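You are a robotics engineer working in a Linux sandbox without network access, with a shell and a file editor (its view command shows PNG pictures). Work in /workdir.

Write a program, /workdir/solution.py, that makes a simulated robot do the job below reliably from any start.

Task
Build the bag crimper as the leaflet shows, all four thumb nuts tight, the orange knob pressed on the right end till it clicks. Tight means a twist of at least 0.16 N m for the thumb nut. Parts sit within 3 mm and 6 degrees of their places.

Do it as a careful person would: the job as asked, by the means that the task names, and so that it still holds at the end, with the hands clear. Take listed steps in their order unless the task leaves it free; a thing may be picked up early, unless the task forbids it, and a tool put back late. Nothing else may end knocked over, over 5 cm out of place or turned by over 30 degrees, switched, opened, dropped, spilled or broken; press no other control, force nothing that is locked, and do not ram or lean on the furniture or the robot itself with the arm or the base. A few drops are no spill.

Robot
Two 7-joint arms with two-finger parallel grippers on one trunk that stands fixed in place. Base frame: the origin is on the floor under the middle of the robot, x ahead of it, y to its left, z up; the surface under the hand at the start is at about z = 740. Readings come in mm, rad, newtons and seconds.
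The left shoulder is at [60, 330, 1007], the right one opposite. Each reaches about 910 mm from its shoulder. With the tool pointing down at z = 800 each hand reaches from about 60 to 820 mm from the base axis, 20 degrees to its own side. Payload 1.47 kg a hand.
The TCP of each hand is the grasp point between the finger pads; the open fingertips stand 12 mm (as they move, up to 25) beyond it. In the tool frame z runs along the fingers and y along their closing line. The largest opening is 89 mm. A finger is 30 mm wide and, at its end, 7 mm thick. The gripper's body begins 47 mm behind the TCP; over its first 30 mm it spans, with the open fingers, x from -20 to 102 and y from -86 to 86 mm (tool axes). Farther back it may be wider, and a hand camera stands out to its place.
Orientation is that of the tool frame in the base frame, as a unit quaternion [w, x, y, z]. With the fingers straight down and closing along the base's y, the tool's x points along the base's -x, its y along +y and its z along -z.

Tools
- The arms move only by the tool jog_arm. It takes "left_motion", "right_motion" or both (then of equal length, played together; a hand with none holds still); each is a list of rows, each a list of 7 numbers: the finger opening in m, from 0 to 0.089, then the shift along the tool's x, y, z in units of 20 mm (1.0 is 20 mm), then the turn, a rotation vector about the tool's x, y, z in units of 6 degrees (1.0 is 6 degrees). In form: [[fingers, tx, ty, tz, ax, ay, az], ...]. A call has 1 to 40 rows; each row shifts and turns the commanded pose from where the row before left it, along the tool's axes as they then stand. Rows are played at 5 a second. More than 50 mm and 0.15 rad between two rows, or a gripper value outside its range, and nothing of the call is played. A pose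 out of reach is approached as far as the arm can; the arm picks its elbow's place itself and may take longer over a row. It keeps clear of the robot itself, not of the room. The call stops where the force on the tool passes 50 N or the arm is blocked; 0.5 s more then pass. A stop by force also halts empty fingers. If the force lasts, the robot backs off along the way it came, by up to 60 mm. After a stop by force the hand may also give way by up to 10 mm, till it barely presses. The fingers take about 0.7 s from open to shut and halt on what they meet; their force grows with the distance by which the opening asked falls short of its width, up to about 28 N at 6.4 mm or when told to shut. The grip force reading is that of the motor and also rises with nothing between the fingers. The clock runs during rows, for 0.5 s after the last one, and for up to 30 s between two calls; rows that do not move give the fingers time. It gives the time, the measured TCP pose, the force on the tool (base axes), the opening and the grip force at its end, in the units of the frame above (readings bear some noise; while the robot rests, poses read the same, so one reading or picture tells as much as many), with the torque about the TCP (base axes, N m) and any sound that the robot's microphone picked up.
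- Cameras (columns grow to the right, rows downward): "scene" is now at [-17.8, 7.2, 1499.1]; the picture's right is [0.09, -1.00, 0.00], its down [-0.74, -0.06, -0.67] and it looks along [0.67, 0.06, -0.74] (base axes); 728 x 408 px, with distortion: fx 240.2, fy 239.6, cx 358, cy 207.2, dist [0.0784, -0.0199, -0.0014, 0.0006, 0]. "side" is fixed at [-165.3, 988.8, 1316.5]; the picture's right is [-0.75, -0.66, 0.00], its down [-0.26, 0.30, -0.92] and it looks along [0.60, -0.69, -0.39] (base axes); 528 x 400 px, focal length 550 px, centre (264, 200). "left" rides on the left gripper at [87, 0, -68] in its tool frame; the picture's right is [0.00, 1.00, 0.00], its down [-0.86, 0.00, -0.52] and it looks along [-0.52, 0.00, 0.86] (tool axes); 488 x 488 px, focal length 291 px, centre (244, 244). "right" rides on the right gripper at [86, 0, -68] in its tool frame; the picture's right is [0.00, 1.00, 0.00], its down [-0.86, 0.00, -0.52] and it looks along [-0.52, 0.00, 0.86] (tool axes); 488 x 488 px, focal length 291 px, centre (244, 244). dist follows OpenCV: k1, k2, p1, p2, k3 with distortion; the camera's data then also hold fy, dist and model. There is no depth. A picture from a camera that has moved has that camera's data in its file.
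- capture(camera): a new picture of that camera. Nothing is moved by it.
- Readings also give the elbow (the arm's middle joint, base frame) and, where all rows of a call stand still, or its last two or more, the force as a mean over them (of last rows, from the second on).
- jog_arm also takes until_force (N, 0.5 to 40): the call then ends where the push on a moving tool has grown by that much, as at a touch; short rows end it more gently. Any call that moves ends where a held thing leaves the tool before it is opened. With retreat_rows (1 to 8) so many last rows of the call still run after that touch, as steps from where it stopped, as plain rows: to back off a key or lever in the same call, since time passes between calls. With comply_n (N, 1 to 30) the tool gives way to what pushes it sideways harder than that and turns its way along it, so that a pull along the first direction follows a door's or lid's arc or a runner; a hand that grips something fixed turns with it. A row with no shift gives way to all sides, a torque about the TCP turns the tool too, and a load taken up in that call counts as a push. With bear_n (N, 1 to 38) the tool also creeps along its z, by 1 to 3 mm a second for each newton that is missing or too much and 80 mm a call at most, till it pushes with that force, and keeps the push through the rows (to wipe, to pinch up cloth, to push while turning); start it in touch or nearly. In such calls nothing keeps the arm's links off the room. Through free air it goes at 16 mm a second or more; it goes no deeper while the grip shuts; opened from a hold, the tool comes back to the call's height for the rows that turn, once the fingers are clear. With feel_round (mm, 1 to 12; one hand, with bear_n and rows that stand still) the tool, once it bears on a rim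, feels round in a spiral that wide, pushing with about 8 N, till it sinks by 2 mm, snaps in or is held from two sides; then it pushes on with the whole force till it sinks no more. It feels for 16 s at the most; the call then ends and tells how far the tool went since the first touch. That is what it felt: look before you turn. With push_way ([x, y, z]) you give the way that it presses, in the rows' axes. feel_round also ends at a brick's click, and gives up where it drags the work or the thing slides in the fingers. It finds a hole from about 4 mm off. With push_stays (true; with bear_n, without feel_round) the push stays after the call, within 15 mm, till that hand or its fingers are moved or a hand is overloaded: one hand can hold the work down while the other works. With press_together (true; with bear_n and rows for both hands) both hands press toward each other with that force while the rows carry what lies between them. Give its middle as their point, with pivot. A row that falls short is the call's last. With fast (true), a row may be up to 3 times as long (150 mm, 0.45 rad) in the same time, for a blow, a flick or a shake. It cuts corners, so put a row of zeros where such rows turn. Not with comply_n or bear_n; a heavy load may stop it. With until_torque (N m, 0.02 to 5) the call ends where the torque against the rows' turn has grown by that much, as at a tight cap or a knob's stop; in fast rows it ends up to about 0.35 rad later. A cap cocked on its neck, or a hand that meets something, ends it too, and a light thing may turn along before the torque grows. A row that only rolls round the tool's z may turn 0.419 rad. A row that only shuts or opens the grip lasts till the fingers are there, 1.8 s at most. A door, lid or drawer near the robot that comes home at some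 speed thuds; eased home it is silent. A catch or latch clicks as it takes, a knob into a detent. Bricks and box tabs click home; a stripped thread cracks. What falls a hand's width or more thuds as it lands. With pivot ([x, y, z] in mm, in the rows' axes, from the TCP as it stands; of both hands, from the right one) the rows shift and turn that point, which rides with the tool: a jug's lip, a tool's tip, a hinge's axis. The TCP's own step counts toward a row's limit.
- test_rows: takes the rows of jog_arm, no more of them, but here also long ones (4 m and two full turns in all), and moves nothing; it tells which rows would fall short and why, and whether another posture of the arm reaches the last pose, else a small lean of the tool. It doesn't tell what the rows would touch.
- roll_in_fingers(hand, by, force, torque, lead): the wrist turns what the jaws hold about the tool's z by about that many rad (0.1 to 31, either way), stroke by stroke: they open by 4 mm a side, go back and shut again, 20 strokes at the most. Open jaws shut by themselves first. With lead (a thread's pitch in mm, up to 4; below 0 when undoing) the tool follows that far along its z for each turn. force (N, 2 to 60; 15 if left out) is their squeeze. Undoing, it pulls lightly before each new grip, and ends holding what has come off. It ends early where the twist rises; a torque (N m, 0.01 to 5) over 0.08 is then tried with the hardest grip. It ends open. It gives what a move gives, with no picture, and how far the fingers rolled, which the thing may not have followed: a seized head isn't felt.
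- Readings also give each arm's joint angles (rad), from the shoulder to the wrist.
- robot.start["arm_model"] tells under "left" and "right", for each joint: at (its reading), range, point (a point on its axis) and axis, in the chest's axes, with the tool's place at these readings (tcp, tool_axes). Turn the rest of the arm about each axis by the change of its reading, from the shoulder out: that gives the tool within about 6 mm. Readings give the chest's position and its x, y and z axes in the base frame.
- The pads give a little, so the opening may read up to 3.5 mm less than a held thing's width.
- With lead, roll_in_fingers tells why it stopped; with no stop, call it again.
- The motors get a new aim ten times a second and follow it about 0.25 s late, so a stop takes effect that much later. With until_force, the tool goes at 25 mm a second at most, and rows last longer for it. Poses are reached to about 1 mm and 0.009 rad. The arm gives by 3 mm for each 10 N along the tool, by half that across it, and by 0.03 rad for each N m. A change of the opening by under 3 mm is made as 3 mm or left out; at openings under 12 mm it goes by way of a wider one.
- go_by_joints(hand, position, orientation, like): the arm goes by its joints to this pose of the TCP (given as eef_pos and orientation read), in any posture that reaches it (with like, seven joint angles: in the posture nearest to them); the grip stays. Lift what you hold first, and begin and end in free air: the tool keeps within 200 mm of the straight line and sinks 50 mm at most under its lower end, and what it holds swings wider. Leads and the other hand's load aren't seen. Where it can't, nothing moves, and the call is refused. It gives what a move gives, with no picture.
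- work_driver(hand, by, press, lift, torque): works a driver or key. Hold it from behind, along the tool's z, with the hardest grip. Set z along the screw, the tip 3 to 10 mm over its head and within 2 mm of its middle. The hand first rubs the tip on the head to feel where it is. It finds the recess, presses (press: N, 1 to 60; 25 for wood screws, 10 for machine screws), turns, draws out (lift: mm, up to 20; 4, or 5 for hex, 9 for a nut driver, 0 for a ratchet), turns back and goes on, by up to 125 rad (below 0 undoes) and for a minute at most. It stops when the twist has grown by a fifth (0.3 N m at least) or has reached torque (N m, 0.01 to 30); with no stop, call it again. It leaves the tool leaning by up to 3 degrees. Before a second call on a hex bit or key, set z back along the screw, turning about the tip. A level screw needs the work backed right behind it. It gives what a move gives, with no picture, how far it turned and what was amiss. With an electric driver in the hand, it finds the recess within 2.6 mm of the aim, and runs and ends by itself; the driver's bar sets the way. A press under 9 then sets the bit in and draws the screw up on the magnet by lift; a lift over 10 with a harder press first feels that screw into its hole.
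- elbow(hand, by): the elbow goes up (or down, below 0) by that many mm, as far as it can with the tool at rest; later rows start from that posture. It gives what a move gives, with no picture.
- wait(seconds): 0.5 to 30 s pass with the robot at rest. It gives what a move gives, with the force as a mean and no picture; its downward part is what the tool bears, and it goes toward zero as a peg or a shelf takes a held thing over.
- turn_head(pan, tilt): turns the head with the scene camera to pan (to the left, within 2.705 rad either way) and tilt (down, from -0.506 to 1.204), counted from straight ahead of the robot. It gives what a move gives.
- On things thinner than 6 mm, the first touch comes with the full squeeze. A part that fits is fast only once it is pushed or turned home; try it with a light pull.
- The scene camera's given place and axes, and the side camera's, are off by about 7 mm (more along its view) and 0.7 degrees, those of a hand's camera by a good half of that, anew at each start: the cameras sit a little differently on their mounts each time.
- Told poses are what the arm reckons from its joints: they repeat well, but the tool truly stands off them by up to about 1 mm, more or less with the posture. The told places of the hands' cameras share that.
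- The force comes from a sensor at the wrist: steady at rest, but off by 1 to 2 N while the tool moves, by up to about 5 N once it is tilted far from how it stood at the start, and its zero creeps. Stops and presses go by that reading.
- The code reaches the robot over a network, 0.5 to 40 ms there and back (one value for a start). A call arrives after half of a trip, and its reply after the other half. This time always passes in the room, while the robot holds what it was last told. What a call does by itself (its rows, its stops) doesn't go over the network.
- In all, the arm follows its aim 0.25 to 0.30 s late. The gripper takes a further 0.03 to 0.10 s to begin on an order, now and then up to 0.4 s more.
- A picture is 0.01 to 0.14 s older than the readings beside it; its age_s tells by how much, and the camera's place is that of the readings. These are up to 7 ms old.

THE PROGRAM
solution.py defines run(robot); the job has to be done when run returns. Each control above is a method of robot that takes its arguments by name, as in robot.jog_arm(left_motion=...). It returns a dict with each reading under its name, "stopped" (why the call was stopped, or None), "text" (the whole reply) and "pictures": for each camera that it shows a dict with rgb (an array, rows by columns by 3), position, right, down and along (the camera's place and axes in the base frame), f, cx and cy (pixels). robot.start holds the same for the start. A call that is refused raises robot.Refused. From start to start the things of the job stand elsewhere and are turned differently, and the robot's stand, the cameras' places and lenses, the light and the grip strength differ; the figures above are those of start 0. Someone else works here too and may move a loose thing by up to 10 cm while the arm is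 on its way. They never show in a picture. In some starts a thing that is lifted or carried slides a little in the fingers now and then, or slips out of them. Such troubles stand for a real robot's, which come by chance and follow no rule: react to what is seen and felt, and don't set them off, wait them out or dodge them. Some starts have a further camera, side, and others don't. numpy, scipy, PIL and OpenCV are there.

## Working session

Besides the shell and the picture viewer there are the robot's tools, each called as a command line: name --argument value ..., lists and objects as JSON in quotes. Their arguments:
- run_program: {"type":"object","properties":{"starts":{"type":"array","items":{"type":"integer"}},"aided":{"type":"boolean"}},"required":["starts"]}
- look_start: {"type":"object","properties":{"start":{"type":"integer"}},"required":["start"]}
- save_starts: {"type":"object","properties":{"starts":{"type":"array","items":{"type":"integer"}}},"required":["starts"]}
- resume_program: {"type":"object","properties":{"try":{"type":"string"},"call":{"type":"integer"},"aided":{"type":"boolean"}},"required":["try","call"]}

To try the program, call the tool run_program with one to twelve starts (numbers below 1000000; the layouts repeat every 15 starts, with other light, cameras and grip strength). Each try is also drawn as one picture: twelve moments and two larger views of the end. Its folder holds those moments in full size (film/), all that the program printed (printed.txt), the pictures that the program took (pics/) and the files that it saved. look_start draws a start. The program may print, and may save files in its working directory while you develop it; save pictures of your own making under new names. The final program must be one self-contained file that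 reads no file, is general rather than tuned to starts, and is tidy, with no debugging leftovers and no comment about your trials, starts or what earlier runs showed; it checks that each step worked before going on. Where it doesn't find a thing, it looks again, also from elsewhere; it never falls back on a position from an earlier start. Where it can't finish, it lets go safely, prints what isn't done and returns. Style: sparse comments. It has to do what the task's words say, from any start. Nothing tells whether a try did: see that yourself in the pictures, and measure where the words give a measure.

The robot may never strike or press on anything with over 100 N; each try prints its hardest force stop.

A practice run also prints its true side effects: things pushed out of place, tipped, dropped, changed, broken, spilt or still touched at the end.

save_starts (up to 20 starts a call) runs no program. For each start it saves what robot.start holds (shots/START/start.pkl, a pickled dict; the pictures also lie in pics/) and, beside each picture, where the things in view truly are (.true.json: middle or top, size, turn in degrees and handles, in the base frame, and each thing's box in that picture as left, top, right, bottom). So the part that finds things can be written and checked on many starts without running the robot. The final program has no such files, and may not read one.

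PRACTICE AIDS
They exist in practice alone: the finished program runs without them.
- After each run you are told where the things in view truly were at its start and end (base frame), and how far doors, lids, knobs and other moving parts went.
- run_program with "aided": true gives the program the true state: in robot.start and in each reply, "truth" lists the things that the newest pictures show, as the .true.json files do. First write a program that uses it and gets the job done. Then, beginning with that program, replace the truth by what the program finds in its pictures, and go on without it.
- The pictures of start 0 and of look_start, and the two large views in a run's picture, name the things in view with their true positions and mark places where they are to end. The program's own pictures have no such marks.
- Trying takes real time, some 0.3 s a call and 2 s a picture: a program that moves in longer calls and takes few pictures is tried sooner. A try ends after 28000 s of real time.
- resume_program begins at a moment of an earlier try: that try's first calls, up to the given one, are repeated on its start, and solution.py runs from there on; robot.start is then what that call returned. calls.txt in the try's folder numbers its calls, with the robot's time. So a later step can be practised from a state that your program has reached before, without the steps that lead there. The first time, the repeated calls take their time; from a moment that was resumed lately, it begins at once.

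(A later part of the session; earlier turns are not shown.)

```bash
cd /workdir && wc -l src/*.py && cat build.py && cat src/s1_geom.py
```

```text
  325 src/s1_geom.py
  325 src/s2_vision.py
  146 src/s3_arm.py
  161 src/s4_plan.py
  789 src/s5_job.py
 1746 total
import glob, sys, re
def source(dev=True, resume=None, extra=None):
    s = ''.join(open(f).read() for f in sorted(glob.glob('/workdir/src/s*.py')))
    if not dev:
        return ''.join(l for l in s.splitlines(True) if not l.rstrip().endswith('#DEV'))
    if extra: s += open(extra).read()
    return s + f'\nRESUME = {resume!r}\n' + open('/workdir/dev/hook.py').read()
if __name__ == '__main__':
    a = sys.argv[1:]
    extra = next((x for x in a if x.endswith('.py')), None); a = [x for x in a if x != extra]
    s = source(False) if a == ['final'] else source(True, ('/workdir/runs/' + a[0], int(a[1])) if a else None, extra)
    compile(s, 'solution.py', 'exec'); open('/workdir/solution.py', 'w').write(s); print(len(s.splitlines()), 'lines')
"""Builds the bag crimper from its leaflet. Lengths are in mm, poses are 4x4 matrices in the base frame."""
import copy
import itertools
from collections import Counter, namedtuple

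import cv2
import numpy as np
from scipy.spatial.transform import Rotation

inv, norm = np.linalg.inv, np.linalg.norm
TABLE, FAR = 740.0, 1000


class Trouble(Exception):
    """A step went wrong and may be tried again."""


class Refusal(Trouble):
    """The robot would not carry out a call."""


# ---------------------------------------------------------------- geometry

def frame(p=(0, 0, 0), R=None):
    T = np.eye(4)
    T[:3, 3] = p
    if R is not None:
        T[:3, :3] = R
    return T


def shift(x=0, y=0, z=0):
    return frame((x, y, z))


def turn(axis, degrees):
    return frame(R=cv2.Rodrigues(np.radians(degrees) * np.eye(3)['xyz'.index(axis)])[0])


def nudge(x):
    return frame(x[:3], cv2.Rodrigues(np.radians(np.asarray(x[3:], float)))[0])


def apply(T, points):
    return np.asarray(points) @ T[:3, :3].T + T[:3, 3]


def rotation_between(A, B):
    return np.degrees(Rotation.from_matrix(B[:3, :3] @ A[:3, :3].T).as_rotvec())


def azimuth(way):
    return np.degrees(np.arctan2(way[1], way[0]))


def heading(T):
    return azimuth(T[:3, 0])


def wrap(degrees, period=360):
    return (degrees + period / 2) % period - period / 2


def spread(half, step):
    n = max(1, round(2 * half / step))
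    return ((np.arange(n) + 0.5) / n * 2 - 1) * half


class Solid:
    """A box, or a cylinder along `axis`; with `cut` it is a hole.

    `fillet` rounds a box's upright edges or a cylinder's rims."""

    def __init__(self, centre, size, axis=None, cut=False, fillet=0):
        self.centre, self.half = np.array(centre, float), np.array(size, float) / 2
        self.axis, self.cut, self.fillet = axis, cut, fillet
        self.corners = self.centre + self.half * np.array(list(itertools.product((-1, 1), repeat=3)))
        if axis is None:
            self.lines = self._box_edges()
        else:
            self.across = [(axis + 1) % 3, (axis + 2) % 3]
            self.radius = self.half[self.across[0]]
            self.lines = self._rims(0 if fillet else max(20, round(self.radius * 3)))
            self.corners = self._rims(16)[0]
            if cut:
                self.lines = self._with_sides(np.arange(4) * np.pi / 2)

    def _box_edges(self):
        points, tangents = [], []
        for a in range(2 if self.fillet else 3):
            along = np.outer(spread(self.half[a] - self.fillet - 1, 2 + self.half[a] / 30), np.eye(3)[a])
            for corner in self.corners[self.corners[:, a] < self.centre[a]]:
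                points.append(corner + self.half[a] * np.eye(3)[a] + along)
                tangents.append(np.tile(np.eye(3)[a], (len(along), 1)))
        return np.vstack(points), np.vstack(tangents)

    def _rims(self, n):
        t = np.linspace(0, 2 * np.pi, n, endpoint=False)
        ring, axes = np.c_[np.cos(t), np.sin(t)], np.eye(3)[self.across]
        end = self.half[self.axis] * np.eye(3)[self.axis]
        points = self.centre + self.radius * ring @ axes
        return np.vstack([points - end, points + end]), np.tile(ring[:, ::-1] * (-1, 1) @ axes, (2, 1))

    def _with_sides(self, angles):
        axis = np.eye(3)[self.axis]
        along = np.outer(spread(self.half[self.axis] - 1, 2 + min(self.half[self.axis] / 30, 1)), axis)
        sides = self.centre + self.radius * np.c_[np.cos(angles), np.sin(angles)] @ np.eye(3)[self.across]
        return (np.vstack([self.lines[0], *(sides[:, None] + along)]),
                np.vstack([self.lines[1], np.tile(axis, (len(angles) * len(along), 1))]))

    def edges(self, eye):
        if self.axis is None or self.cut:
            return self.lines
        d = (eye - self.centre)[self.across]
        return self._with_sides(np.arctan2(d[1], d[0]) + np.array([-1, 1]) * np.arccos(min(1, self.radius / norm(d))))

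    def distance(self, points):
        d = np.abs(points - self.centre)
        if self.axis is None:
            d = d - self.half
        else:
            d = np.c_[d[:, self.axis] - self.half[self.axis], norm(d[:, self.across], axis=1) - self.radius]
        return norm(np.maximum(d, 0), axis=1) + np.minimum(d.max(1), 0)

    def hides(self, points, eye, margin):
        start, way = points - self.centre, eye - points + 1e-7
        a, b = (-self.half - margin - start) / way, (self.half + margin - start) / way
        enter, leave = np.minimum(a, b).max(1), np.maximum(a, b).min(1)
        if self.axis is not None:
            start, way = start[:, self.across], way[:, self.across]
            a, b = (way * way).sum(1), (way * start).sum(1)
            root = np.sqrt(np.maximum(b * b - a * ((start * start).sum(1) - (self.radius + margin) ** 2), 0))
            enter, leave = np.maximum(enter, (-b - root) / a), np.minimum(leave, (root - b) / a)
        return (enter < leave) & (leave > 0) & (enter < 1)

    def skin(self, step):
        grids = [np.linspace(-1, 1, int(np.ceil(2 * h / step)) + 1) for h in self.half]
        points = np.stack(np.meshgrid(*grids), -1).reshape(-1, 3)
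        points = points[np.abs(points).max(1) == 1]
        if self.axis is not None:
            points[:, self.across] /= np.maximum(norm(points[:, self.across], axis=1), 1)[:, None]
        return self.centre + points * self.half


def box(x, y, z, at=(0, 0, 0), fillet=0):
    return Solid(at, (x, y, z), fillet=fillet)


def drum(diameter, length, at=(0, 0, 0), axis=2, cut=False, fillet=0):
    size = [diameter] * 3
    size[axis] = length
    return Solid(at, size, axis, cut, fillet)


def span(x0, x1, y0, y1, z0, z1):
    return box(x1 - x0, abs(y1 - y0), z1 - z0, ((x0 + x1) / 2, (y0 + y1) / 2, (z0 + z1) / 2))


class Shape:
    def __init__(self, solids):
        self.solids = solids
        self.body = [s for s in solids if not s.cut]
        self.corners = np.vstack([s.corners for s in self.body])
        self.reach = norm(self.corners, axis=1).max()

    def distance(self, points):
        return np.min([s.distance(points) for s in self.body], 0)

    def hides(self, points, eye, margin):
        return np.any([s.hides(points, eye, margin) for s in self.body], 0)

    def outline(self, eye):
        """Points and tangents of the edges that an eye at this place sees."""
        points, tangents = [], []
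        for solid in self.solids:
            P, T = solid.edges(eye)
            keep = np.abs(self.distance(P)) < 0.1 if solid.cut else np.ones(len(P), bool)
            for other in self.solids:
                if other is not solid and (other.cut or not solid.cut):
                    keep &= other.distance(P) > 0.1
            points.append(P[keep])
            tangents.append(T[keep])
        points, tangents = np.vstack(points), np.vstack(tangents)
        seen = ~self.hides(points, eye, -0.15)
        return points[seen], tangents[seen]


# ---------------------------------------------------------------- the kit

UPRIGHT, FLIPPED, ON_SIDE, ON_END = np.eye(4), turn('x', 180), turn('x', 90), turn('y', 90)
HALF_TURNS = [np.eye(4), turn('z', 180)]
ROW_Y, PLATE_TOP, STUD_TOP, PIN_TOP = 22, 18, 140, 30
STUDS = [(x, ROW_Y + y) for x in (-85, 85) for y in (28, -28)]


class Kind(Shape):
    """A sort of part: its shape, the ways it can lie on the table, and the turns that leave it unchanged.

    It is gripped by one of its `handles`."""

    def __init__(self, name, colour, count, solids, rests=(UPRIGHT,), alike=HALF_TURNS, spin=None):
        super().__init__(solids)
        self.name, self.colour, self.count, self.alike, self.spin = name, colour, count, alike, spin
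        self.rests = [shift(z=-min(0, apply(R, self.corners)[:, 2].min())) @ R for R in rests]
        self.lies = list(self.rests)
        self.skin = np.vstack([s.skin(6) for s in self.body])
        self.half, self.handles = self.body[0].half, self.body[:1]

    def headings(self, rest, step):
        """The turns about the vertical that give different poses of a part lying this way."""
        if self.spin is not None and abs(rest[2, self.spin]) > 0.9:
            return [0]
        halved = any(np.allclose(turn('z', 180) @ rest, rest @ A, atol=0.01) for A in self.alike)
        return np.arange(0, 180 if halved else 360, step)


class Thing:
    def __init__(self, kind, pose, width=None):
        self.kind, self.pose, self.width = kind, pose, width

    @property
    def at(self):
        return self.pose[:3, 3]

    @property
    def bottom(self):
        return apply(self.pose, self.kind.corners)[:, 2].min()

    @property
    def perched(self):
        return self.bottom > TABLE + 12

    def distance(self, points):
        return self.kind.distance(apply(inv(self.pose), points))

    def hides(self, points, eye, margin):
        back = inv(self.pose)
        return self.kind.hides(apply(back, points), apply(back, eye), margin)


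def bearing(height, grooves):
    return ([box(76, 18, height)] + [drum(9.2, height, (x, 0, 0), cut=True) for x in (-28, 28)]
            + [drum(11, 18, (0, 0, side * height / 2), axis=1, cut=True) for side in grooves])


def roller(long_end):
    axle = drum(9, long_end + 98, ((long_end - 98) / 2, 0, 0), axis=0)
    return [drum(29.5, 145, axis=0, fillet=2), drum(26, 147.6, axis=0), axle]


ANY_REST = (UPRIGHT, ON_SIDE, ON_END, FLIPPED)
ANY_WAY = HALF_TURNS + [FLIPPED, turn('y', 180)]
BASE = Kind('base', 'teal', 1, [box(219.5, 149.5, 15.3, (0, 0, 10.35), fillet=10)]
            + [drum(7.8, STUD_TOP - 18.5, (x, y, STUD_TOP / 2 + 8.75)) for x, y in STUDS]
            + [drum(6, PIN_TOP - 18, (x, -22, PIN_TOP / 2 + 9)) for x in (-45, 45)], alike=[UPRIGHT])
LOWER = Kind('lower bearing', 'black', 2, bearing(30, [1]), ANY_REST)
DOUBLE = Kind('double bearing', 'gold', 2, bearing(30, [1, -1]), (UPRIGHT, ON_SIDE, ON_END), ANY_WAY)
COVER = Kind('bearing cover', 'blue', 2, bearing(18, [-1]), ANY_REST)
DRIVE = Kind('long axle roller', 'steel', 1, roller(122), alike=[UPRIGHT], spin=0)
PINK = Kind('pink roller', 'pink', 1, roller(98), spin=0)
FEED = Kind('feed block', 'wood', 1, [box(140, 40, 44, fillet=4)]
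            + [drum(7.2, 14, (x, 0, -15), cut=True) for x in (-45, 45)], (UPRIGHT, ON_END, ON_SIDE, FLIPPED))
SLEEVE = Kind('spring sleeve', 'red', 4, [drum(17.7, 19.5), drum(9.8, 19.5, cut=True)], (UPRIGHT, ON_SIDE),
              [UPRIGHT, FLIPPED], spin=2)
BRIDGE = Kind('bridge', 'teal', 1, [box(170, 28, 14)] + [box(24, 80, 14, (x, 0, 0), fillet=9) for x in (-85, 85)]
              + [drum(9.2, 14, (x, y - ROW_Y, 0), cut=True) for x, y in STUDS], alike=ANY_WAY)
NUT = Kind('thumb nut', 'steel', 4, [drum(27, 11), drum(13.2, 5, (0, 0, -8)), drum(9, 16, (0, 0, -2.5), cut=True)],
           (UPRIGHT, ON_SIDE, FLIPPED), [UPRIGHT], spin=2)
KNOB = Kind('knob', 'orange', 1, [drum(40.4, 23.5), drum(9, 14, (0, 0, -4.75), cut=True)], (UPRIGHT, ON_SIDE, FLIPPED),
            [UPRIGHT], spin=2)
BRIDGE.handles, NUT.handles = BRIDGE.body, [drum(27, 16, (0, 0, -2.5))]
ROLLERS = [PINK, DRIVE]
for kind in ROLLERS:
    kind.lies.insert(0, shift(z=24))
LONG_END = Shape([drum(9, 20, (112, 0, 0), axis=0)])
KINDS = [BRIDGE, PINK, DRIVE, FEED, KNOB, DOUBLE, COVER, LOWER, SLEEVE, NUT]


class Assembly(Kind):
    """The base as it looks with the parts in these slots on it."""

    def __init__(self, slots):
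        super().__init__('base', 'teal', 1, BASE.solids, alike=[UPRIGHT])
        self.parts = [Thing(BASE, UPRIGHT)] + [Thing(slot.kind, slot.pose) for slot in slots]
        self.skin = BASE.body[0].skin(6)
        for part in self.parts[1:]:
            self.skin = self.skin[part.distance(self.skin) > 12]

    def outline(self, eye):
        points, tangents = [], []
        for part in self.parts:
            P, T = part.kind.outline(apply(inv(part.pose), eye))
            points.append(apply(part.pose, P))
            tangents.append(T @ part.pose[:3, :3].T)
        points, tangents = np.vstack(points), np.vstack(tangents)
        seen = ~np.any([part.hides(points, eye, -0.15) for part in self.parts], 0)
        return points[seen], tangents[seen]


# ---------------------------------------------------------------- the hand

OPEN = 89
DOWN = turn('y', 180)
MOUNT = shift(86.4, 0, -68.2) @ turn('y', -31.09) @ turn('z', 90)
PALM = [span(-27, 27, -50, 50, -77, -47), span(-32, 32, -50, 50, -110, -77), span(-38, 38, -48, 48, -150, -110),
        span(-42, 42, -42, 42, -260, -150), span(-58, -30, -17, 17, -120, -79)]
CAMERA = [span(74, 108, -15, 15, -100, -64), span(35, 80, -6, 6, -125, -88)]
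HANDS = {}


def fingertip(opening):
    return np.sqrt(55 ** 2 - (opening / 2 - 9) ** 2) - 30


def hand_shape(opening):
    """What hides things from the hand's camera, and the points of the whole hand for clearance checks."""
    opening = round(opening)
    if opening not in HANDS:
        y, z = opening / 2, fingertip(opening)
        fingers = [span(-x, x, side * y0, side * y1, z - z0, z - z1) for side in (-1, 1) for x, y0, y1, z0, z1 in (
            (15.5, y, y + 7, 10, 0), (15.5, y, y + 12.5, 40, 10), (15.5, y, y + 20, 52, 40),
            (15.5, y, y + 32, 66, 46), (9, y + 10, min(y + 53, 87), 85, 58))]
        skin = [s.skin(6) for s in fingers] + [s.skin(9) for s in PALM[:1] + CAMERA] + [s.skin(14) for s in PALM[1:]]
        HANDS[opening] = Shape(fingers + PALM[:1]), np.vstack(skin)
    return HANDS[opening]
```

```bash
cd /workdir && cat src/s2_vision.py
```

```text
# ---------------------------------------------------------------- seeing

HUES = {'teal': (175, 22, 0.28), 'blue': (221, 20, 0.22), 'pink': (343, 13, 0.3), 'red': (5, 9, 0.5),
        'orange': (21, 7, 0.58), 'wood': (30, 6, 0.38), 'gold': (47, 12, 0.5)}
SURE, LIKELY = 0.8, 0.68
ON_TABLE = (30, 30, 0.05, 0.02, 0.02, 20)
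BASE_PLAY = (30, 30, 1, 0.2, 0.2, 20)
AS_TAKEN = (1.2, 0.2, 1.2, 0.1, 1, 0.3)
SLID = (10, 0.2, 10, 0.1, 10, 0.3)


class Match(namedtuple('Match', 'pose share count')):
    """A fitted pose, the share of its edge points that the pictures bear out, and their number."""

    @property
    def weight(self):
        return self.count * (self.share - 0.55) if self.share > 0.55 else self.share - 1


NO_MATCH = Match(None, 0, 0)


class View:
    """A picture of a hand's camera. `hiders` are the things that ride with that hand."""

    def __init__(self, picture, opening, mount):
        self.image = picture['rgb'].astype(np.float32)
        self.f, self.centre = picture['f'], np.array([picture['cx'], picture['cy']]) - 0.5
        axes = Rotation.from_matrix(np.c_[picture['right'], picture['down'], picture['along']]).as_matrix()
        self.tool = frame(picture['position'], axes) @ inv(MOUNT)
        self.hiders = [Thing(hand_shape(opening)[0], self.tool)]
        self.place(self.tool @ mount)
        self.masks, self.slope_maps, self.finger_margin = None, {}, 2.5

    def place(self, pose):
        self.pose, self.back, self.eye = pose, inv(pose), pose[:3, 3]

    def project(self, points):
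        P = apply(self.back, points)
        return P[..., :2] / np.maximum(P[..., 2:], 1) * self.f + self.centre

    def on_level(self, pixels, z):
        rays = np.c_[(np.atleast_2d(pixels) - self.centre) / self.f, np.ones(len(np.atleast_2d(pixels)))]
        rays = rays @ self.pose[:3, :3].T
        return self.eye + rays * (z - self.eye[2]) / np.minimum(rays[:, 2:], -1e-3)

    def sees(self, points, others=()):
        seen = (np.abs(self.project(points) - self.centre) < self.centre - 6).all(1)
        for thing in (*self.hiders, *others):
            ways = points[seen] - self.eye
            if (norm(np.cross(ways, thing.at - self.eye), axis=1) < (thing.kind.reach + 3) * norm(ways, axis=1)).any():
                seen[seen] = ~thing.hides(points[seen], self.eye, self.finger_margin if thing is self.hiders[0] else 1)
        return seen

    def outline(self, shape, pose, others=()):
        """The visible edge points of a shape, their pixels, and the edges' normals in the picture."""
        points, tangents = shape.outline(apply(inv(pose), self.eye))
        points, tangents = apply(pose, points), tangents @ pose[:3, :3].T
        seen = self.sees(points, others)
        points, pixels = points[seen], self.project(points[seen])
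        along = self.project(points + 0.1 * tangents[seen]) - pixels
        return points, pixels, along[:, ::-1] * (1, -1) / (norm(along, axis=1)[:, None] + 1e-9)

    def search(self, pixels, normals, radius):
        """How far along each normal the likeliest edge lies, and its contrast."""
        steps = np.arange(-radius - 1.5, radius + 1.6, 0.5)
        grid = (pixels[:, None, None] + steps[:, None, None] * normals[:, None, None]
                + np.array([[-1], [0], [1]]) * (normals[:, ::-1] * (1, -1))[:, None, None])
        grid = grid.reshape(len(pixels), -1, 2).astype(np.float32)
        c = cv2.remap(self.image, grid, None, cv2.INTER_CUBIC).reshape(len(pixels), -1, 3, 3).mean(2)
        slope = norm(c[:, 4:] + c[:, 3:-1] - c[:, :-4] - c[:, 1:-3], axis=2) / 3
        steps, inner = steps[3:-3], slope[:, 1:-1]
        peaks = (inner >= slope[:, :-2]) & (inner > slope[:, 2:])
        merit = peaks * np.sqrt(inner) * np.exp(-0.8 * (steps / radius) ** 2)
        best = merit.argmax(1)
        a, b, c = (slope[np.arange(len(pixels)), best + i] for i in range(3))
        found = merit.max(1) > 0
        return steps[best] + found * 0.25 * (a - c) / np.minimum(a - 2 * b + c, -1e-6), found * b

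    def mask(self, colour):
        if self.masks is None:
            pixels = self.image[::4, ::4].reshape(-1, 3)
            table = np.median(pixels[pixels.sum(1) >= np.percentile(pixels.sum(1), 65)], 0)
            smooth = cv2.GaussianBlur(self.image, (0, 0), 0.8) / table * np.float32([1, 0.92, 0.8])
            h, s, v = cv2.split(cv2.cvtColor(smooth.astype(np.float32), cv2.COLOR_RGB2HSV))
            masks = {name: (np.abs(wrap(h - hue)) < width) & (s > least) & (v > 0.12)
                     for name, (hue, width, least) in HUES.items()}
            masks['table'] = (np.abs(h - 36) < 16) & (s < 0.36) & (v > 0.68)
            masks['black'] = (v < 0.48) & (s < 0.36)
            masks['glare'] = self.image.max(2) > 250
            rough = cv2.morphologyEx(v, cv2.MORPH_GRADIENT, np.ones((5, 5))) > 0.14
            clear = cv2.dilate(np.uint8(s > 0.42), np.ones((7, 7))) == 0
            shiny = cv2.morphologyEx(np.uint8(rough & clear), cv2.MORPH_CLOSE, np.ones((15, 15))) > 0
            masks['steel'] = (s < 0.42) & shiny
            free = 1 - self.cover(self.hiders, 13)
            self.masks = {name: np.float32(m) * free for name, m in masks.items()}
        return self.masks[colour]

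    def cover(self, things, grow):
        covered = np.zeros(self.image.shape[:2], np.uint8)
        for thing in things:
            for solid in thing.kind.body:
                corners = self.project(apply(thing.pose, solid.corners)).clip(-9999, 9999)
                cv2.fillConvexPoly(covered, cv2.convexHull(np.int32(corners)), 1)
        return cv2.dilate(covered, np.ones((grow, grow)))

    def slopes(self, level):
        """Edge strength in eight directions, on the picture shrunk `level` times."""
        if level not in self.slope_maps:
            small = cv2.resize(self.image, None, fx=1 / level, fy=1 / level, interpolation=cv2.INTER_AREA)
            gx, gy = (cv2.Sobel(small, -1, *d) / 8 for d in ((1, 0), (0, 1)))
            whole = np.sqrt((gx ** 2 + gy ** 2).sum(2)) + 1e-3
            maps = [(norm(gx * np.cos(a) + gy * np.sin(a), axis=2) / whole) ** 4 * whole / (whole + 8)
                    for a in np.arange(8, dtype=np.float32) * np.float32(np.pi / 8)]
            self.slope_maps[level] = np.array([cv2.GaussianBlur(m, (0, 0), 0.9) for m in maps])
        return self.slope_maps[level]

    def coloured(self, kind, pose, others=(), colour=None):
        """For each visible bit of a part at this pose, whether the picture has the part's colour there."""
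        points = apply(pose, kind.skin * 0.95)
        x, y = np.int32(np.round(self.project(points[self.sees(points, others)]))).T
        return self.mask(colour or kind.colour)[y, x]


def fit(shape, pose, views, sigma, radii=(4, 2.5, 1.5, 1.5), others=(), axes=None):
    """Moves a pose till the shape's edges lie on those in the pictures; `sigma` is its freedom along `axes`."""
    axes = frame(pose[:3, 3]) if axes is None else axes
    local, x, prior = inv(axes) @ pose, np.zeros(6), np.diag(1 / np.square(sigma))
    for radius in radii:
        rows, moved = [], axes @ shift(*x[:3])
        for view in views:
            points, pixels, normals = view.outline(shape, pose, others)
            if len(points):
                offsets, contrast = view.search(pixels, normals, radius)
                pull = np.c_[normals * view.f, -(normals * (pixels - view.centre)).sum(1)]
                pull = pull / apply(view.back, points)[:, 2:] @ view.back[:3, :3] @ axes[:3, :3]
                rows.append(np.c_[pull, np.radians(np.cross(apply(inv(moved), points), pull)), offsets, contrast])
        if not rows:
            return Match(pose, 0, 0)
        rows = np.vstack(rows)
        J, offsets, weights, step = rows[:, :6], rows[:, 6], np.clip((rows[:, 7] - 3) / 20, 0, 1), np.zeros(6)
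        for width in np.geomspace(radius, max(0.4, radius / 4), 6):
            W = J.T * weights / (1 + ((offsets - J @ step) / width) ** 2) ** 2
            step = np.linalg.solve(W @ J + prior, W @ offsets - prior @ x)
        x += step
        pose = axes @ nudge(x) @ local
    found = (np.abs(offsets - J @ step) < 0.9) & (rows[:, 7] > 4)
    return Match(pose, found.mean(), len(found))


class FingerEdges:
    """The sharp edges of the open fingers, and the way from each into the finger."""
    LINES = [((-11, 44.35, 11), (11, 44.35, 11), (0, 0, -1)),
             ((-14.4, 44.35, 8), (-14.4, 44.35, -21), (1, 0, 0)),
             ((15.6, 47.3, 10.25), (15.6, 50.3, 10.25), (0, 0, -1)),
             ((15.6, 51.43, 10), (15.6, 51.43, 0), (0, -1, 0)),
             ((9.6, 56.81, -1), (9.6, 56.92, -17), (0, -1, 0)),
             ((-11.4, 47.3, -30.43), (-11.4, 50.3, -30.43), (0, 0, 1))]

    def __init__(self):
        rows = [np.array([p, np.subtract(b, a) / norm(np.subtract(b, a)), inward]) * (1, side, 1)
                for a, b, inward in self.LINES for side in (-1, 1)
                for p in np.linspace(a, b, 3 + int(norm(np.subtract(b, a)) / 2))]
        self.points, self.tangents, self.inward = np.swapaxes(rows, 0, 1)

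    def outline(self, eye):
        return self.points, self.tangents


def calibrate(views):
    """Where a hand's camera truly sits, from pictures that show its open fingers."""
    edges, views = FingerEdges(), [copy.copy(view) for view in views]
    shifts = np.array(list(itertools.product(range(-9, 10), range(-9, 10), range(-18, 19)))) @ MOUNT[:3, :3].T
    for view in views:
        view.place(MOUNT)
        view.hiders = []
    light = cv2.GaussianBlur(np.log(np.max([v.image.mean(2) for v in views], 0) + 20), (0, 0), 1)
    outer, inner = (cv2.remap(light, np.float32(views[0].project(edges.points + side * edges.inward + shifts[:, None])),
                              None, cv2.INTER_LINEAR, borderMode=cv2.BORDER_REPLICATE) for side in (-1.2, 1.2))
    pose = frame(shifts[(outer - inner).clip(-1, 0.7).sum(1).argmax()])
    pose = fit(edges, pose, views, (9, 9, 9, 0.1, 0.1, 0.1), (4, 3, 2, 1.5, 1.5), axes=pose @ MOUNT).pose
    return inv(pose) @ MOUNT


def guesses(kind, view, pixel, rests, floor):
    """The best rough poses of a part lying near this pixel."""
    size = kind.reach * view.f / norm(view.on_level(pixel, floor)[0] - view.eye)
    level = max(1, round(size / 36))
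    window = int(size / level * 0.85) + 4
    colour = cv2.resize(view.mask(kind.colour), None, fx=1 / level, fy=1 / level, interpolation=cv2.INTER_AREA)
    maps = np.concatenate([view.slopes(level), colour[None] * (0.1 if kind.colour == 'steel' else 0.3)])
    patches = np.lib.stride_tricks.sliding_window_view(
        np.pad(maps, ((0, 0), (window, window), (window, window))), (2 * window + 1,) * 2, (1, 2))
    skin, found = kind.skin[::len(kind.skin) // 50 + 1], []
    for rest in rests:
        z, ranked = floor + rest[2, 3], []
        spot = frame((*view.on_level(pixel, z)[0, :2], floor))
        for yaw in kind.headings(rest, 8):
            pose = spot @ turn('z', yaw) @ rest
            _, pixels, normals = view.outline(kind, pose)
            if len(pixels) < 25:
                continue
            every = len(pixels) // 150 + 1
            bins = np.int32(np.round(np.arctan2(normals[:, 1], normals[:, 0]) * 8 / np.pi)) % 8
            score = 0
            for layer, at in ((bins[::every], pixels[::every]), (8, view.project(apply(pose, skin)))):
                x, y = np.int32((at + 0.5) / level).clip(0, len(colour) - 1).T
                score = score + patches[layer, y, x].mean(0)
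            best = np.array(np.unravel_index(score.argmax(), score.shape))[::-1] - window
            ranked.append((score.max(), frame(view.on_level(pixel + best * level, z)[0], pose[:3, :3])))
        found += sorted(ranked, key=lambda r: -r[0])[:3]
    return [pose for _, pose in found], level


def judge(kind, pose, view, others, sigma=ON_TABLE, radii=(5, 3, 2, 1.5)):
    """Fits a part to one picture; the match counts only if enough of the part shows, in its colour."""
    match = fit(kind, pose, [view], sigma, radii, others)
    colour = view.coloured(kind, match.pose, others)
    shows, sharp = match.count >= max(25, kind.reach) and len(colour) > 0.2 * len(kind.skin), match.share > 0.88
    if sharp:
        colour = colour + 0.25 * view.coloured(kind, match.pose, others, 'glare')
    return match if shows and colour.mean() > (0.12 if sharp else 0.3) else Match(match.pose, 0, 0)


def best_of(matches):
    return max(matches, key=lambda match: match.weight, default=NO_MATCH)


def refit(kind, pose, view, others):
    """The best match near a pose. Flutes, highlights and shadows can trap a single fit."""
    best = judge(kind, pose, view, others)
    across = [shift(y=y) @ turn('z', yaw) for y in range(-12, 13, 3) for yaw in (-2, 2)]
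    along = [shift(x) @ T for x in range(-24, 25, 6) for T in HALF_TURNS]
    for moves in (across, along, across) if kind in ROLLERS or best.share < SURE else ():
        spot = frame(best.pose[:3, 3]) @ turn('z', heading(best.pose))
        best = best_of([best, *(judge(kind, spot @ T @ inv(spot) @ best.pose, view, others) for T in moves)])
    return best


def locate(kind, view, pixel, rests, others, floor):
    poses, level = guesses(kind, view, np.array(pixel), rests, floor)
    best = best_of(judge(kind, pose, view, others, radii=(2.5 * level + 1, 1.5 * level + 1, 2, 1.5)) for pose in poses)
    return refit(kind, best.pose, view, others) if kind in ROLLERS and best.share > 0.55 else best


def long_end_ahead(pose, views):
    """The pose of the long axle roller, turned end for end if the pictures show its long end behind."""
    ahead, behind = (fit(LONG_END, pose @ T, views, (1, 0.3, 0.3, 0.1, 0.1, 0.1), (2.5, 1.5)) for T in HALF_TURNS)
    print('   long end', round(ahead.share, 2), ahead.count, round(behind.share, 2), behind.count)  #DEV
    return pose @ HALF_TURNS[int((behind.share - 0.45) * behind.count > (ahead.share - 0.45) * ahead.count)]


def detect(kind, views, known, rests, within, floor=TABLE):
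    """Likely matches for parts of a kind that lie `within` some points' hull, besides the known things."""
    matches, known, border = [], list(known), cv2.convexHull(np.float32(within[:, :2]))
    for view in views:
        sigma = min(kind.reach, 50) * 0.45 * view.f / (view.eye[2] - floor)
        area = cv2.convexHull(np.int32(view.project(within[apply(view.back, within)[:, 2] > 60])))
        mask = view.mask(kind.colour) * cv2.fillConvexPoly(np.zeros(view.image.shape[:2], np.uint8), area, 1)
        for _ in range(14):
            mask *= 1 - view.cover(known, 9)
            _, peak, _, pixel = cv2.minMaxLoc(cv2.GaussianBlur(mask, (0, 0), sigma))
            if peak < 0.25:
                break
            cv2.circle(mask, pixel, int(2.2 * sigma), 0, -1)
            if norm(view.on_level(pixel, floor)[0] - view.eye) < 600:
                match = locate(kind, view, pixel, rests, known, floor)
                if (match.share > LIKELY and cv2.pointPolygonTest(border, match.pose[:2, 3].tolist(), True) > 5
                        and has_room(kind, match, known)):
                    matches.append(match)
                    if match.share > SURE:
                        known.append(Thing(kind, match.pose))
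    return matches


def has_room(kind, match, things):
    """Whether a match lies apart from these things. A doubtful one may not even reach into them."""
    points, least = (np.zeros((1, 3)), 3) if match.share > SURE else (kind.skin, -3)
    return all(thing.distance(apply(match.pose, points)).min() > least for thing in things)


def table_edge(views, start, outward):
    """The place on a way outward where a long straight edge crosses it at the table's height."""
    outward = np.array(outward, float)
    for point in start + np.outer(np.arange(0, 900, 5), outward):
        line, steps = point + np.outer(np.arange(-250, 251, 20), np.cross(outward, (0, 0, 1))), []
        for view in views:
            seen = line[view.sees(line - 12 * outward) & view.sees(line + 12 * outward)]
            a, b = (view.image[tuple(np.int32(view.project(seen + side * outward)).T[::-1])] for side in (-12, 12))
            steps += list(norm(a - b, axis=1) / norm(a + b + 1, axis=1))
        if len(steps) < 8 or np.percentile(steps, 25) > 0.12:
            break
    return point + 10 * outward


def find_leaflet(a, b):
    """A block round the upright sheet that two pictures from nearby places show."""
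    (keys_a, marks_a), (keys_b, marks_b) = (cv2.SIFT_create().detectAndCompute(np.uint8(v.image), None) for v in (a, b))
    pairs = [m for m, n in cv2.BFMatcher().knnMatch(marks_a, marks_b, 2) if m.distance < 0.85 * n.distance]
    pa, pb = np.array([keys_a[m.queryIdx].pt for m in pairs]), np.array([keys_b[m.trainIdx].pt for m in pairs])
    points = cv2.triangulatePoints(a.back[:3], b.back[:3], ((pa - a.centre) / a.f).T, ((pb - b.centre) / b.f).T)
    points = (points[:3] / points[3]).T
    points = points[(norm(a.project(points) - pa, axis=1) < 1.5) & (points[:, 2] > TABLE + 25)
                    & (norm(points - a.eye, axis=1) < 800)]
    best, random = [], np.random.default_rng(0)
    for _ in range(300 if len(points) > 30 else 0):
        p, q, r = random.choice(points, 3, replace=False)
        normal = np.cross(q - p, r - p)
        if abs(normal[2]) < 0.6 * norm(normal):
            best = max(best, points[np.abs((points - p) @ normal) < 5 * norm(normal)], key=len)
    if len(best) < 30:
        return None
    normal = np.linalg.svd(best - best.mean(0))[2][2]
    normal *= np.sign(normal @ (best[0] - a.eye))
    across = np.cross((0, 0, 1), normal) / norm(normal[:2])
    pose = frame(best.mean(0), np.c_[normal, across, np.cross(normal, across)])
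    side, foot = apply(inv(pose), best)[:, 1], (TABLE - pose[2, 3]) / pose[2, 2]
    side = max((side[(side >= start) & (side < start + 406)] for start in side), key=len)
    right, left = min(side.min() - 16, side.max() - 400), max(side.max() + 16, side.min() + 400)
    print('leaflet', len(best), pose[:3, 3].round(), normal.round(2), round(right), round(left))  #DEV
    rise = -normal[2] / pose[2, 2]
    steps = [span(-4, depth, right, left, foot + rise * depth - 8, foot + 400) for depth in (15, 60, 130, 200)]
    return Thing(Shape(steps), pose)
```

```bash
cd /workdir && cat src/s3_arm.py src/s4_plan.py
```

```text
# ---------------------------------------------------------------- an arm

ROLL = 2.75


class Arm:
    """`pose` is where the tool was measured, `aim` where it was sent, `load` the held part in the tool's frame."""

    def __init__(self, robot, name):
        self.robot, self.name, self.side = robot, name, 1 if name == 'left' else -1
        model = robot.start['arm_model'][name]
        chest = frame(robot.start['chest position'], np.transpose(robot.start['chest axes']))
        self.zero, self.limits = np.array(model['at']), np.transpose(model['range']) + [[0.12], [-0.12]]
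        self.limits[:, 3] = 0.45, 2.9
        self.points, self.axes = apply(chest, model['point']), np.array(model['axis']) @ chest[:3, :3].T
        self.tcp = chest @ frame(model['tcp'], Rotation.from_matrix(np.transpose(model['tool_axes'])).as_matrix())
        self.shoulder = self.points[1]
        self.mount, self.bias, self.load, self.asked = MOUNT, np.zeros(3), None, OPEN
        self.busy = self.clicked = False
        self.barred = []
        self.read(robot.start)

    def forward(self, q):
        T, points, axes = np.eye(4), [], []
        for point, axis, angle in zip(self.points, self.axes, q - self.zero):
            points.append(T[:3, :3] @ point + T[:3, 3])
            axes.append(T[:3, :3] @ axis)
            R = cv2.Rodrigues(axis * angle)[0]
            T = T @ frame(point - R @ point, R)
        return T @ self.tcp, np.array(points), np.array(axes)

    def solve(self, pose):
        """Joint angles for a pose of the tool with the elbow up, or None."""
        wrist = apply(pose, (0, 0, -217))
        if norm(wrist - self.shoulder) > 735 or (wrist[0] < 215 and self.side * wrist[1] < 250):
            return None
        d, (low, high) = pose[:3, 3] - self.shoulder, self.limits
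        for forearm in (0, 1.2, -1.2):
            q = np.array([-self.side * np.arctan2(d[1], d[0]), 0.2, 0, 1.3, forearm, 1.1, 0])
            tool, _, axes = self.forward(q)
            M = tool[:3, :3].T @ pose[:3, :3]
            q[6] = np.arctan2(M[1, 0] - M[0, 1], M[0, 0] + M[1, 1]) * np.sign(axes[6] @ tool[:3, 2])
            for i in range(45):
                tool, points, axes = self.forward(q)
                error = np.r_[(pose - tool)[:3, 3] / 250, np.radians(rotation_between(tool, pose))]
                if i > 20 and norm(error) < 0.002:
                    return q
                J = np.c_[np.cross(axes, tool[:3, 3] - points) / 250, axes].T
                ease = 0.5 * (np.clip(q, low + 0.3, high - 0.3) - q) - 0.15 * q * (0, 0, 1, 0, 0.3, 0, 0)
                ease *= i < 20
                step = ease + J.T @ np.linalg.solve(J @ J.T + 1e-3 * np.eye(6), error - J @ ease)
                q = np.clip(q + step / max(1, np.abs(step).max() / 0.35), low, high)
            if norm(error) > 0.3:
                break
        return None

    def shuns(self, pose):
        """Whether a pose is much like one that has been of no use for the present step."""
        return any(norm((pose - T)[:2, 3]) < 15 and norm(rotation_between(pose, T)) < 10 for T in self.barred)

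    def links(self, q):
        joints = self.forward(q)[1]
        return np.vstack([np.linspace(joints[3], joints[5], 8), joints[6]])

    def read(self, reply):
        def reading(what):
            return np.array(reply[f'{self.name}_{what}'], float)
        axes = Rotation.from_quat(np.roll(reading('orientation'), -1)).as_matrix()
        self.pose = frame(reading('eef_pos') + self.bias, axes)
        self.q, self.opening = reading('joint angles'), float(reading('opening'))
        self.aim, self.force, self.twist = self.pose, reading('contact_force'), reading('torque')[2]
        self.clicked |= any(sound in str(reply.get('heard')) for sound in ('snap', 'click'))
        self.torque, self.text, self.heard = reading('torque'), reply['text'], reply.get('heard', '')  #DEV

    def call(self, tool, **arguments):
        try:
            reply = getattr(self.robot, tool)(**arguments)
        except self.robot.Refused as why:
            raise Refusal(f'{tool} was refused: {why}') from None
        self.read(reply)
        stopped = reply['stopped']
        if self.load and ('left the tool' in (stopped or '') or self.opening < self.load.width - 6):
            name, self.load = self.load.kind.name, None
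            print('   SLIP', tool, self.pose[:3, 3].round(), self.opening, stopped)  #DEV
            raise Trouble(f'the {name} slipped out')
        return stopped

    def play(self, rows, **options):
        return self.call('jog_arm', **{f'{self.name}_motion': np.array(rows, float).tolist()}, **options)

    def still(self, n):
        return [[self.asked / 1000, 0, 0, 0, 0, 0, 0]] * n

    def rows(self, start, target, step):
        way, spin = (target - start)[:3, 3], start[:3, :3].T @ rotation_between(start, target)
        n = int(max(norm(way) / step, norm(spin) / 6)) + 1
        return [[self.asked / 1000, *(way @ (start @ nudge([0, 0, 0, *spin * i / n]))[:3, :3] / n / 20), *spin / n / 6]
                for i in range(n)]

    def move(self, target, step=25, opening=None, via=None, **options):
        """Moves straight to a pose by so many mm a row, after going slowly to `via`. Tells why it stopped short."""
        self.asked = self.asked if opening is None else opening
        rows = [] if via is None else self.rows(self.aim, via, min(step, 8))
        rows += self.rows(self.aim if via is None else via, target, step)
        for i in range(0, len(rows), 40):
            stopped = self.play(rows[i:i + 40], **options)
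            if stopped:
                print('   stop', stopped[:70], self.force, (target - self.pose)[:3, 3].round(1))  #DEV
                return stopped
        self.aim = target
        return None

    def adjusted(self, target):
        """The aim that makes up for the amount by which the tool stands off its present one."""
        return target @ inv(self.pose) @ self.aim

    def grip(self, opening):
        aim, self.asked = self.aim, opening
        if not self.play(self.still(1)):
            self.aim = aim

    def roll_left(self):
        """How far the wrist can still roll clockwise, as seen along the fingers."""
        return ROLL - self.q[6] * np.sign(self.forward(self.q)[2][6] @ self.pose[:3, 2])

    def rolls(self, angle, step, lead=0):
        n = int(abs(angle) / step) + 1
        return [[self.asked / 1000, 0, 0, lead * angle / (2 * np.pi) / n / 20, 0, 0, np.degrees(angle) / n / 6]] * n

    def swing(self, pose, q):
        x, y, z, w = Rotation.from_matrix(pose[:3, :3]).as_quat().tolist()
        stopped = self.call('go_by_joints', hand=self.name, position=(pose[:3, 3] - self.bias).tolist(),
                            orientation=[w, x, y, z], like=q.tolist())
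        if stopped:
            raise Trouble(f'the {self.name} arm was stopped: {stopped}')
        self.aim = pose

    def look(self):
        view = View(self.robot.capture(camera=self.name)['pictures'][self.name], max(self.opening, 10), self.mount)
        self.bias = self.bias + 0.3 * (view.tool - self.pose)[:3, 3]
        self.pose = view.tool
        if self.load:
            view.hiders.append(Thing(self.load.kind, view.tool @ self.load.pose))
        return view


# ---------------------------------------------------------------- places and grips

class Slot:
    """A part's place on the base. It slides in by `depth`, from `out`, and may be let go up to `drop` short of it.

    The hand may be tilted by `tilt` and had best be wound back by `wind`; the part goes in leaning by `lean`."""

    def __init__(self, kind, x, y, z, turned=UPRIGHT, depth=None, drop=0, tilt=0, lean=0, wind=0):
        self.kind, self.pose, self.tilt, self.wind = kind, shift(x, y, z) @ turned, tilt, wind
        self.depth = STUD_TOP - z + kind.rests[0][2, 3] if depth is None else depth
        self.out = shift(x=self.depth + 12) if kind is KNOB else shift(z=self.depth + 8)
        foot = self.pose @ shift(z=2 - kind.half[2])
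        self.drops = range(6 if lean else 0, drop + 1, 2)
        self.held = foot @ turn('x', lean) @ inv(foot) @ self.pose

    def holds(self, pose):
        """Whether a part with this pose on the base is home."""
        axes = [0, 1, 2] if self.kind.spin is None else [self.kind.spin]
        aligned = any(((self.pose @ A)[:3, axes] * pose[:3, axes]).sum(0).min() > 0.996 for A in self.kind.alike)
        return aligned and (np.abs((pose - self.pose)[:3, 3]) < (2, 2, 3)).all()

    def __str__(self):
        return f'{self.kind.name} at {self.pose[0, 3]:.0f}, {self.pose[1, 3]:.0f}'


def bearings(kind, z, drop):
    return [Slot(kind, x, ROW_Y, z, turn('z', 90), drop=drop) for x in (-85, 85)]


SLOTS = [*bearings(LOWER, 33, 50), Slot(DRIVE, 0, ROW_Y, 47, depth=15, tilt=16),
         *bearings(DOUBLE, 63, 20), Slot(PINK, 0, ROW_Y, 77, depth=15, tilt=16),
         *bearings(COVER, 87, 16), Slot(FEED, 0, -22, 40, depth=12, drop=8, tilt=9, lean=9),
         *[Slot(SLEEVE, x, y, 106, drop=8) for x, y in STUDS], Slot(BRIDGE, 0, ROW_Y, 123, drop=4),
         *[Slot(NUT, x, y, 140.5, wind=75) for x, y in STUDS], Slot(KNOB, 119.75, ROW_Y, 47, ON_END, depth=14, tilt=61)]
HANDOVER = np.array([340, 0, TABLE])
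RACK = Shape([span(-62, 62, -55, 55, 0, 7)] + [span(x - 9, x + 9, -55, 55, 0, 21) for x in (-53, 53)])
CRUISE = TABLE + STUD_TOP + 45
PAD = 10
PITCH, TIGHT = 1.25, 0.21


def pointing(yaw, tilt=0):
    """The tool turned down with its camera towards `yaw`; `tilt` leans the fingers that way too."""
    return turn('z', yaw + 180) @ turn('y', tilt) @ DOWN


def viewpoint(x, y, z, yaw, tilt):
    return shift(x, y, z) @ pointing(yaw, tilt) @ frame(-MOUNT[:3, 3])


def slant(tool):
    return np.degrees(np.arccos(np.clip(-tool[2, 2], -1, 1)))


def pinch(point, yaw, tilt, width, floor):
    """The tool's pose with the pads on a point, as near their middle as the floor allows."""
    corner = np.array([-15.5 * np.sign(tilt), 0, fingertip(width)])
    inward = np.array([0, 0, fingertip(width) - PAD]) - corner
    R = pointing(yaw, tilt)
    share = min(1, (point[2] - floor - 3) / (R[2, :3] @ inward))
    return frame(point) @ R @ frame(-corner - share * inward)


def grips(thing, rough=False):
    """Ways to take a part as it lies: cost, pose of the tool and width between the pads.

    Rough ones meet it askew or with the edge of the pads, and are only good for getting it out of a tight place."""
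    kind, pose = thing.kind, thing.pose
    floor = thing.bottom + 1.5 * thing.perched
    level = [i for i in range(3) if abs(pose[2, i]) < 0.6]
    for solid in kind.handles:
        standing = solid.axis is not None and solid.axis not in level
        if standing:
            sides = [(yaw, solid.centre, 2 * solid.radius) for yaw in range(0, 360, 15)]
        else:
            sides = [(azimuth(pose[:3, along]) + flip, solid.centre + offset * np.eye(3)[along], 2 * solid.half[across])
                     for along, across in itertools.permutations(level, 2) if solid.half[across] < 40
                     for offset in (0, -10, 10, -20, 20, -32, 32) if abs(offset) <= max(0, solid.half[along] - 8)
                     for flip in (0, 180)]
        skews = (0, -5, 5) if standing else (0, -13, 13, -26, 26, -39, 39)
        plays = list(itertools.product(skews, (0, -7, 7, -11, 11)))[1:] if rough else [(0, 0)]
        for yaw, centre, width in sides:
            point = apply(pose, centre)
            if solid.axis is None or standing:
                point[2] = max(point[2], apply(pose, solid.corners)[:, 2].max() - PAD)
            for tilt, (skew, aside) in itertools.product((0, 15, -15, 30, -30, 45, -45, 60), plays):
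                cost = abs(tilt) / 15 + norm(centre) / 6 + 3 * (width > 60) + abs(skew) / 8 + abs(aside) / 4
                yield cost, pinch(point, yaw + skew, tilt, width, floor) @ shift(aside), width


def symmetries(kind):
    spins = [np.eye(4)] if kind.spin is None else [turn('xyz'[kind.spin], a) for a in range(0, 360, 15)]
    return [A @ S for A in kind.alike for S in spins]


def landings(load):
    """The rests that a held part can be let go in, best first: rank, drop and the tool's pose over the floor."""
    for rank, rest in enumerate(load.kind.rests):
        tool = min((rest @ A @ inv(load.pose) for A in symmetries(load.kind)), key=slant)
        drop = max(0, 2 - apply(tool, hand_shape(load.width)[1])[:, 2].min())
        if slant(tool) < 68 and abs(tool[2, 1]) < 0.17 and drop < 11:
            yield rank, drop, shift(z=drop) @ tool


def raised(tool, opening, load=None):
    """The pose above this one from which the arm may swing over everything."""
    points = hand_shape(opening)[1]
    if load:
        points = np.vstack([points, apply(load.pose, load.kind.corners)])
    return shift(z=max(0, CRUISE - apply(tool, points)[:, 2].min())) @ tool


def awkwardness(arm, tool, wind=0):
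    way = tool[:3, 3] - arm.shoulder
    return abs(wrap(heading(tool) - azimuth(way) - wind)) / 120 + norm(way[:2]) / 300


class Take:
    """A way for an arm to pick a part up. The hand may come closer to things than usual by `leeway`."""

    def __init__(self, arm, thing, cost, tool, width, leeway):
        self.arm, self.thing, self.tool, self.width, self.leeway = arm, thing, tool, width, leeway
        self.cost = cost + awkwardness(arm, tool)
        self.load = Thing(thing.kind, inv(tool) @ thing.pose, width)


def turned(points, angles):
    c, s = np.cos(angles), np.sin(angles)
    return np.stack([c * points[..., 0] - s * points[..., 1], s * points[..., 0] + c * points[..., 1]], -1)


def drag(states, studs, ways):
    """The course (x, y, angle) that the base takes when a stud is pulled along a straight way."""
    course, step = [], ways / 8
    for _ in range(8):
        arm = turned(studs, states[:, 2])
        spin = (arm[:, 0] * step[:, 1] - arm[:, 1] * step[:, 0]) / (100 ** 2 + (arm ** 2).sum(1))
        states = states + np.c_[step - spin[:, None] * arm[:, ::-1] * (-1, 1), spin]
        course.append(states)
    return np.stack(course, 1)


def off_bench(states, arms, slack=0):
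    """How far the base is from where both hands reach its studs from above and the axle points sideways."""
    studs = states[:, None, :2] + turned(np.array(STUDS), states[:, 2:])
    far = np.max([norm(studs - arm.shoulder[:2], axis=2).max(1) for arm in arms], 0) - 660
    askew = np.abs(wrap(np.degrees(states[:, 2]) - 90, 180)) - 18
    return np.maximum(np.c_[far, 2 * askew, 430 - states[:, 0]] - slack, 0).sum(1)


def footprint(thing):
    points = apply(thing.pose, np.vstack([s.skin(14) for s in thing.kind.body]))
    return np.unique(np.round(points[points[:, 2] < TABLE + STUD_TOP, :2] / 6) * 6, axis=0)


def swept(course, points):
    """The distances of points on the table from the plate along a course of the base."""
    local = turned(points[None] - course[:, None, :2], -course[:, None, 2])
    return norm(np.maximum(np.abs(local) - BASE.half[:2], 0), axis=2)
```

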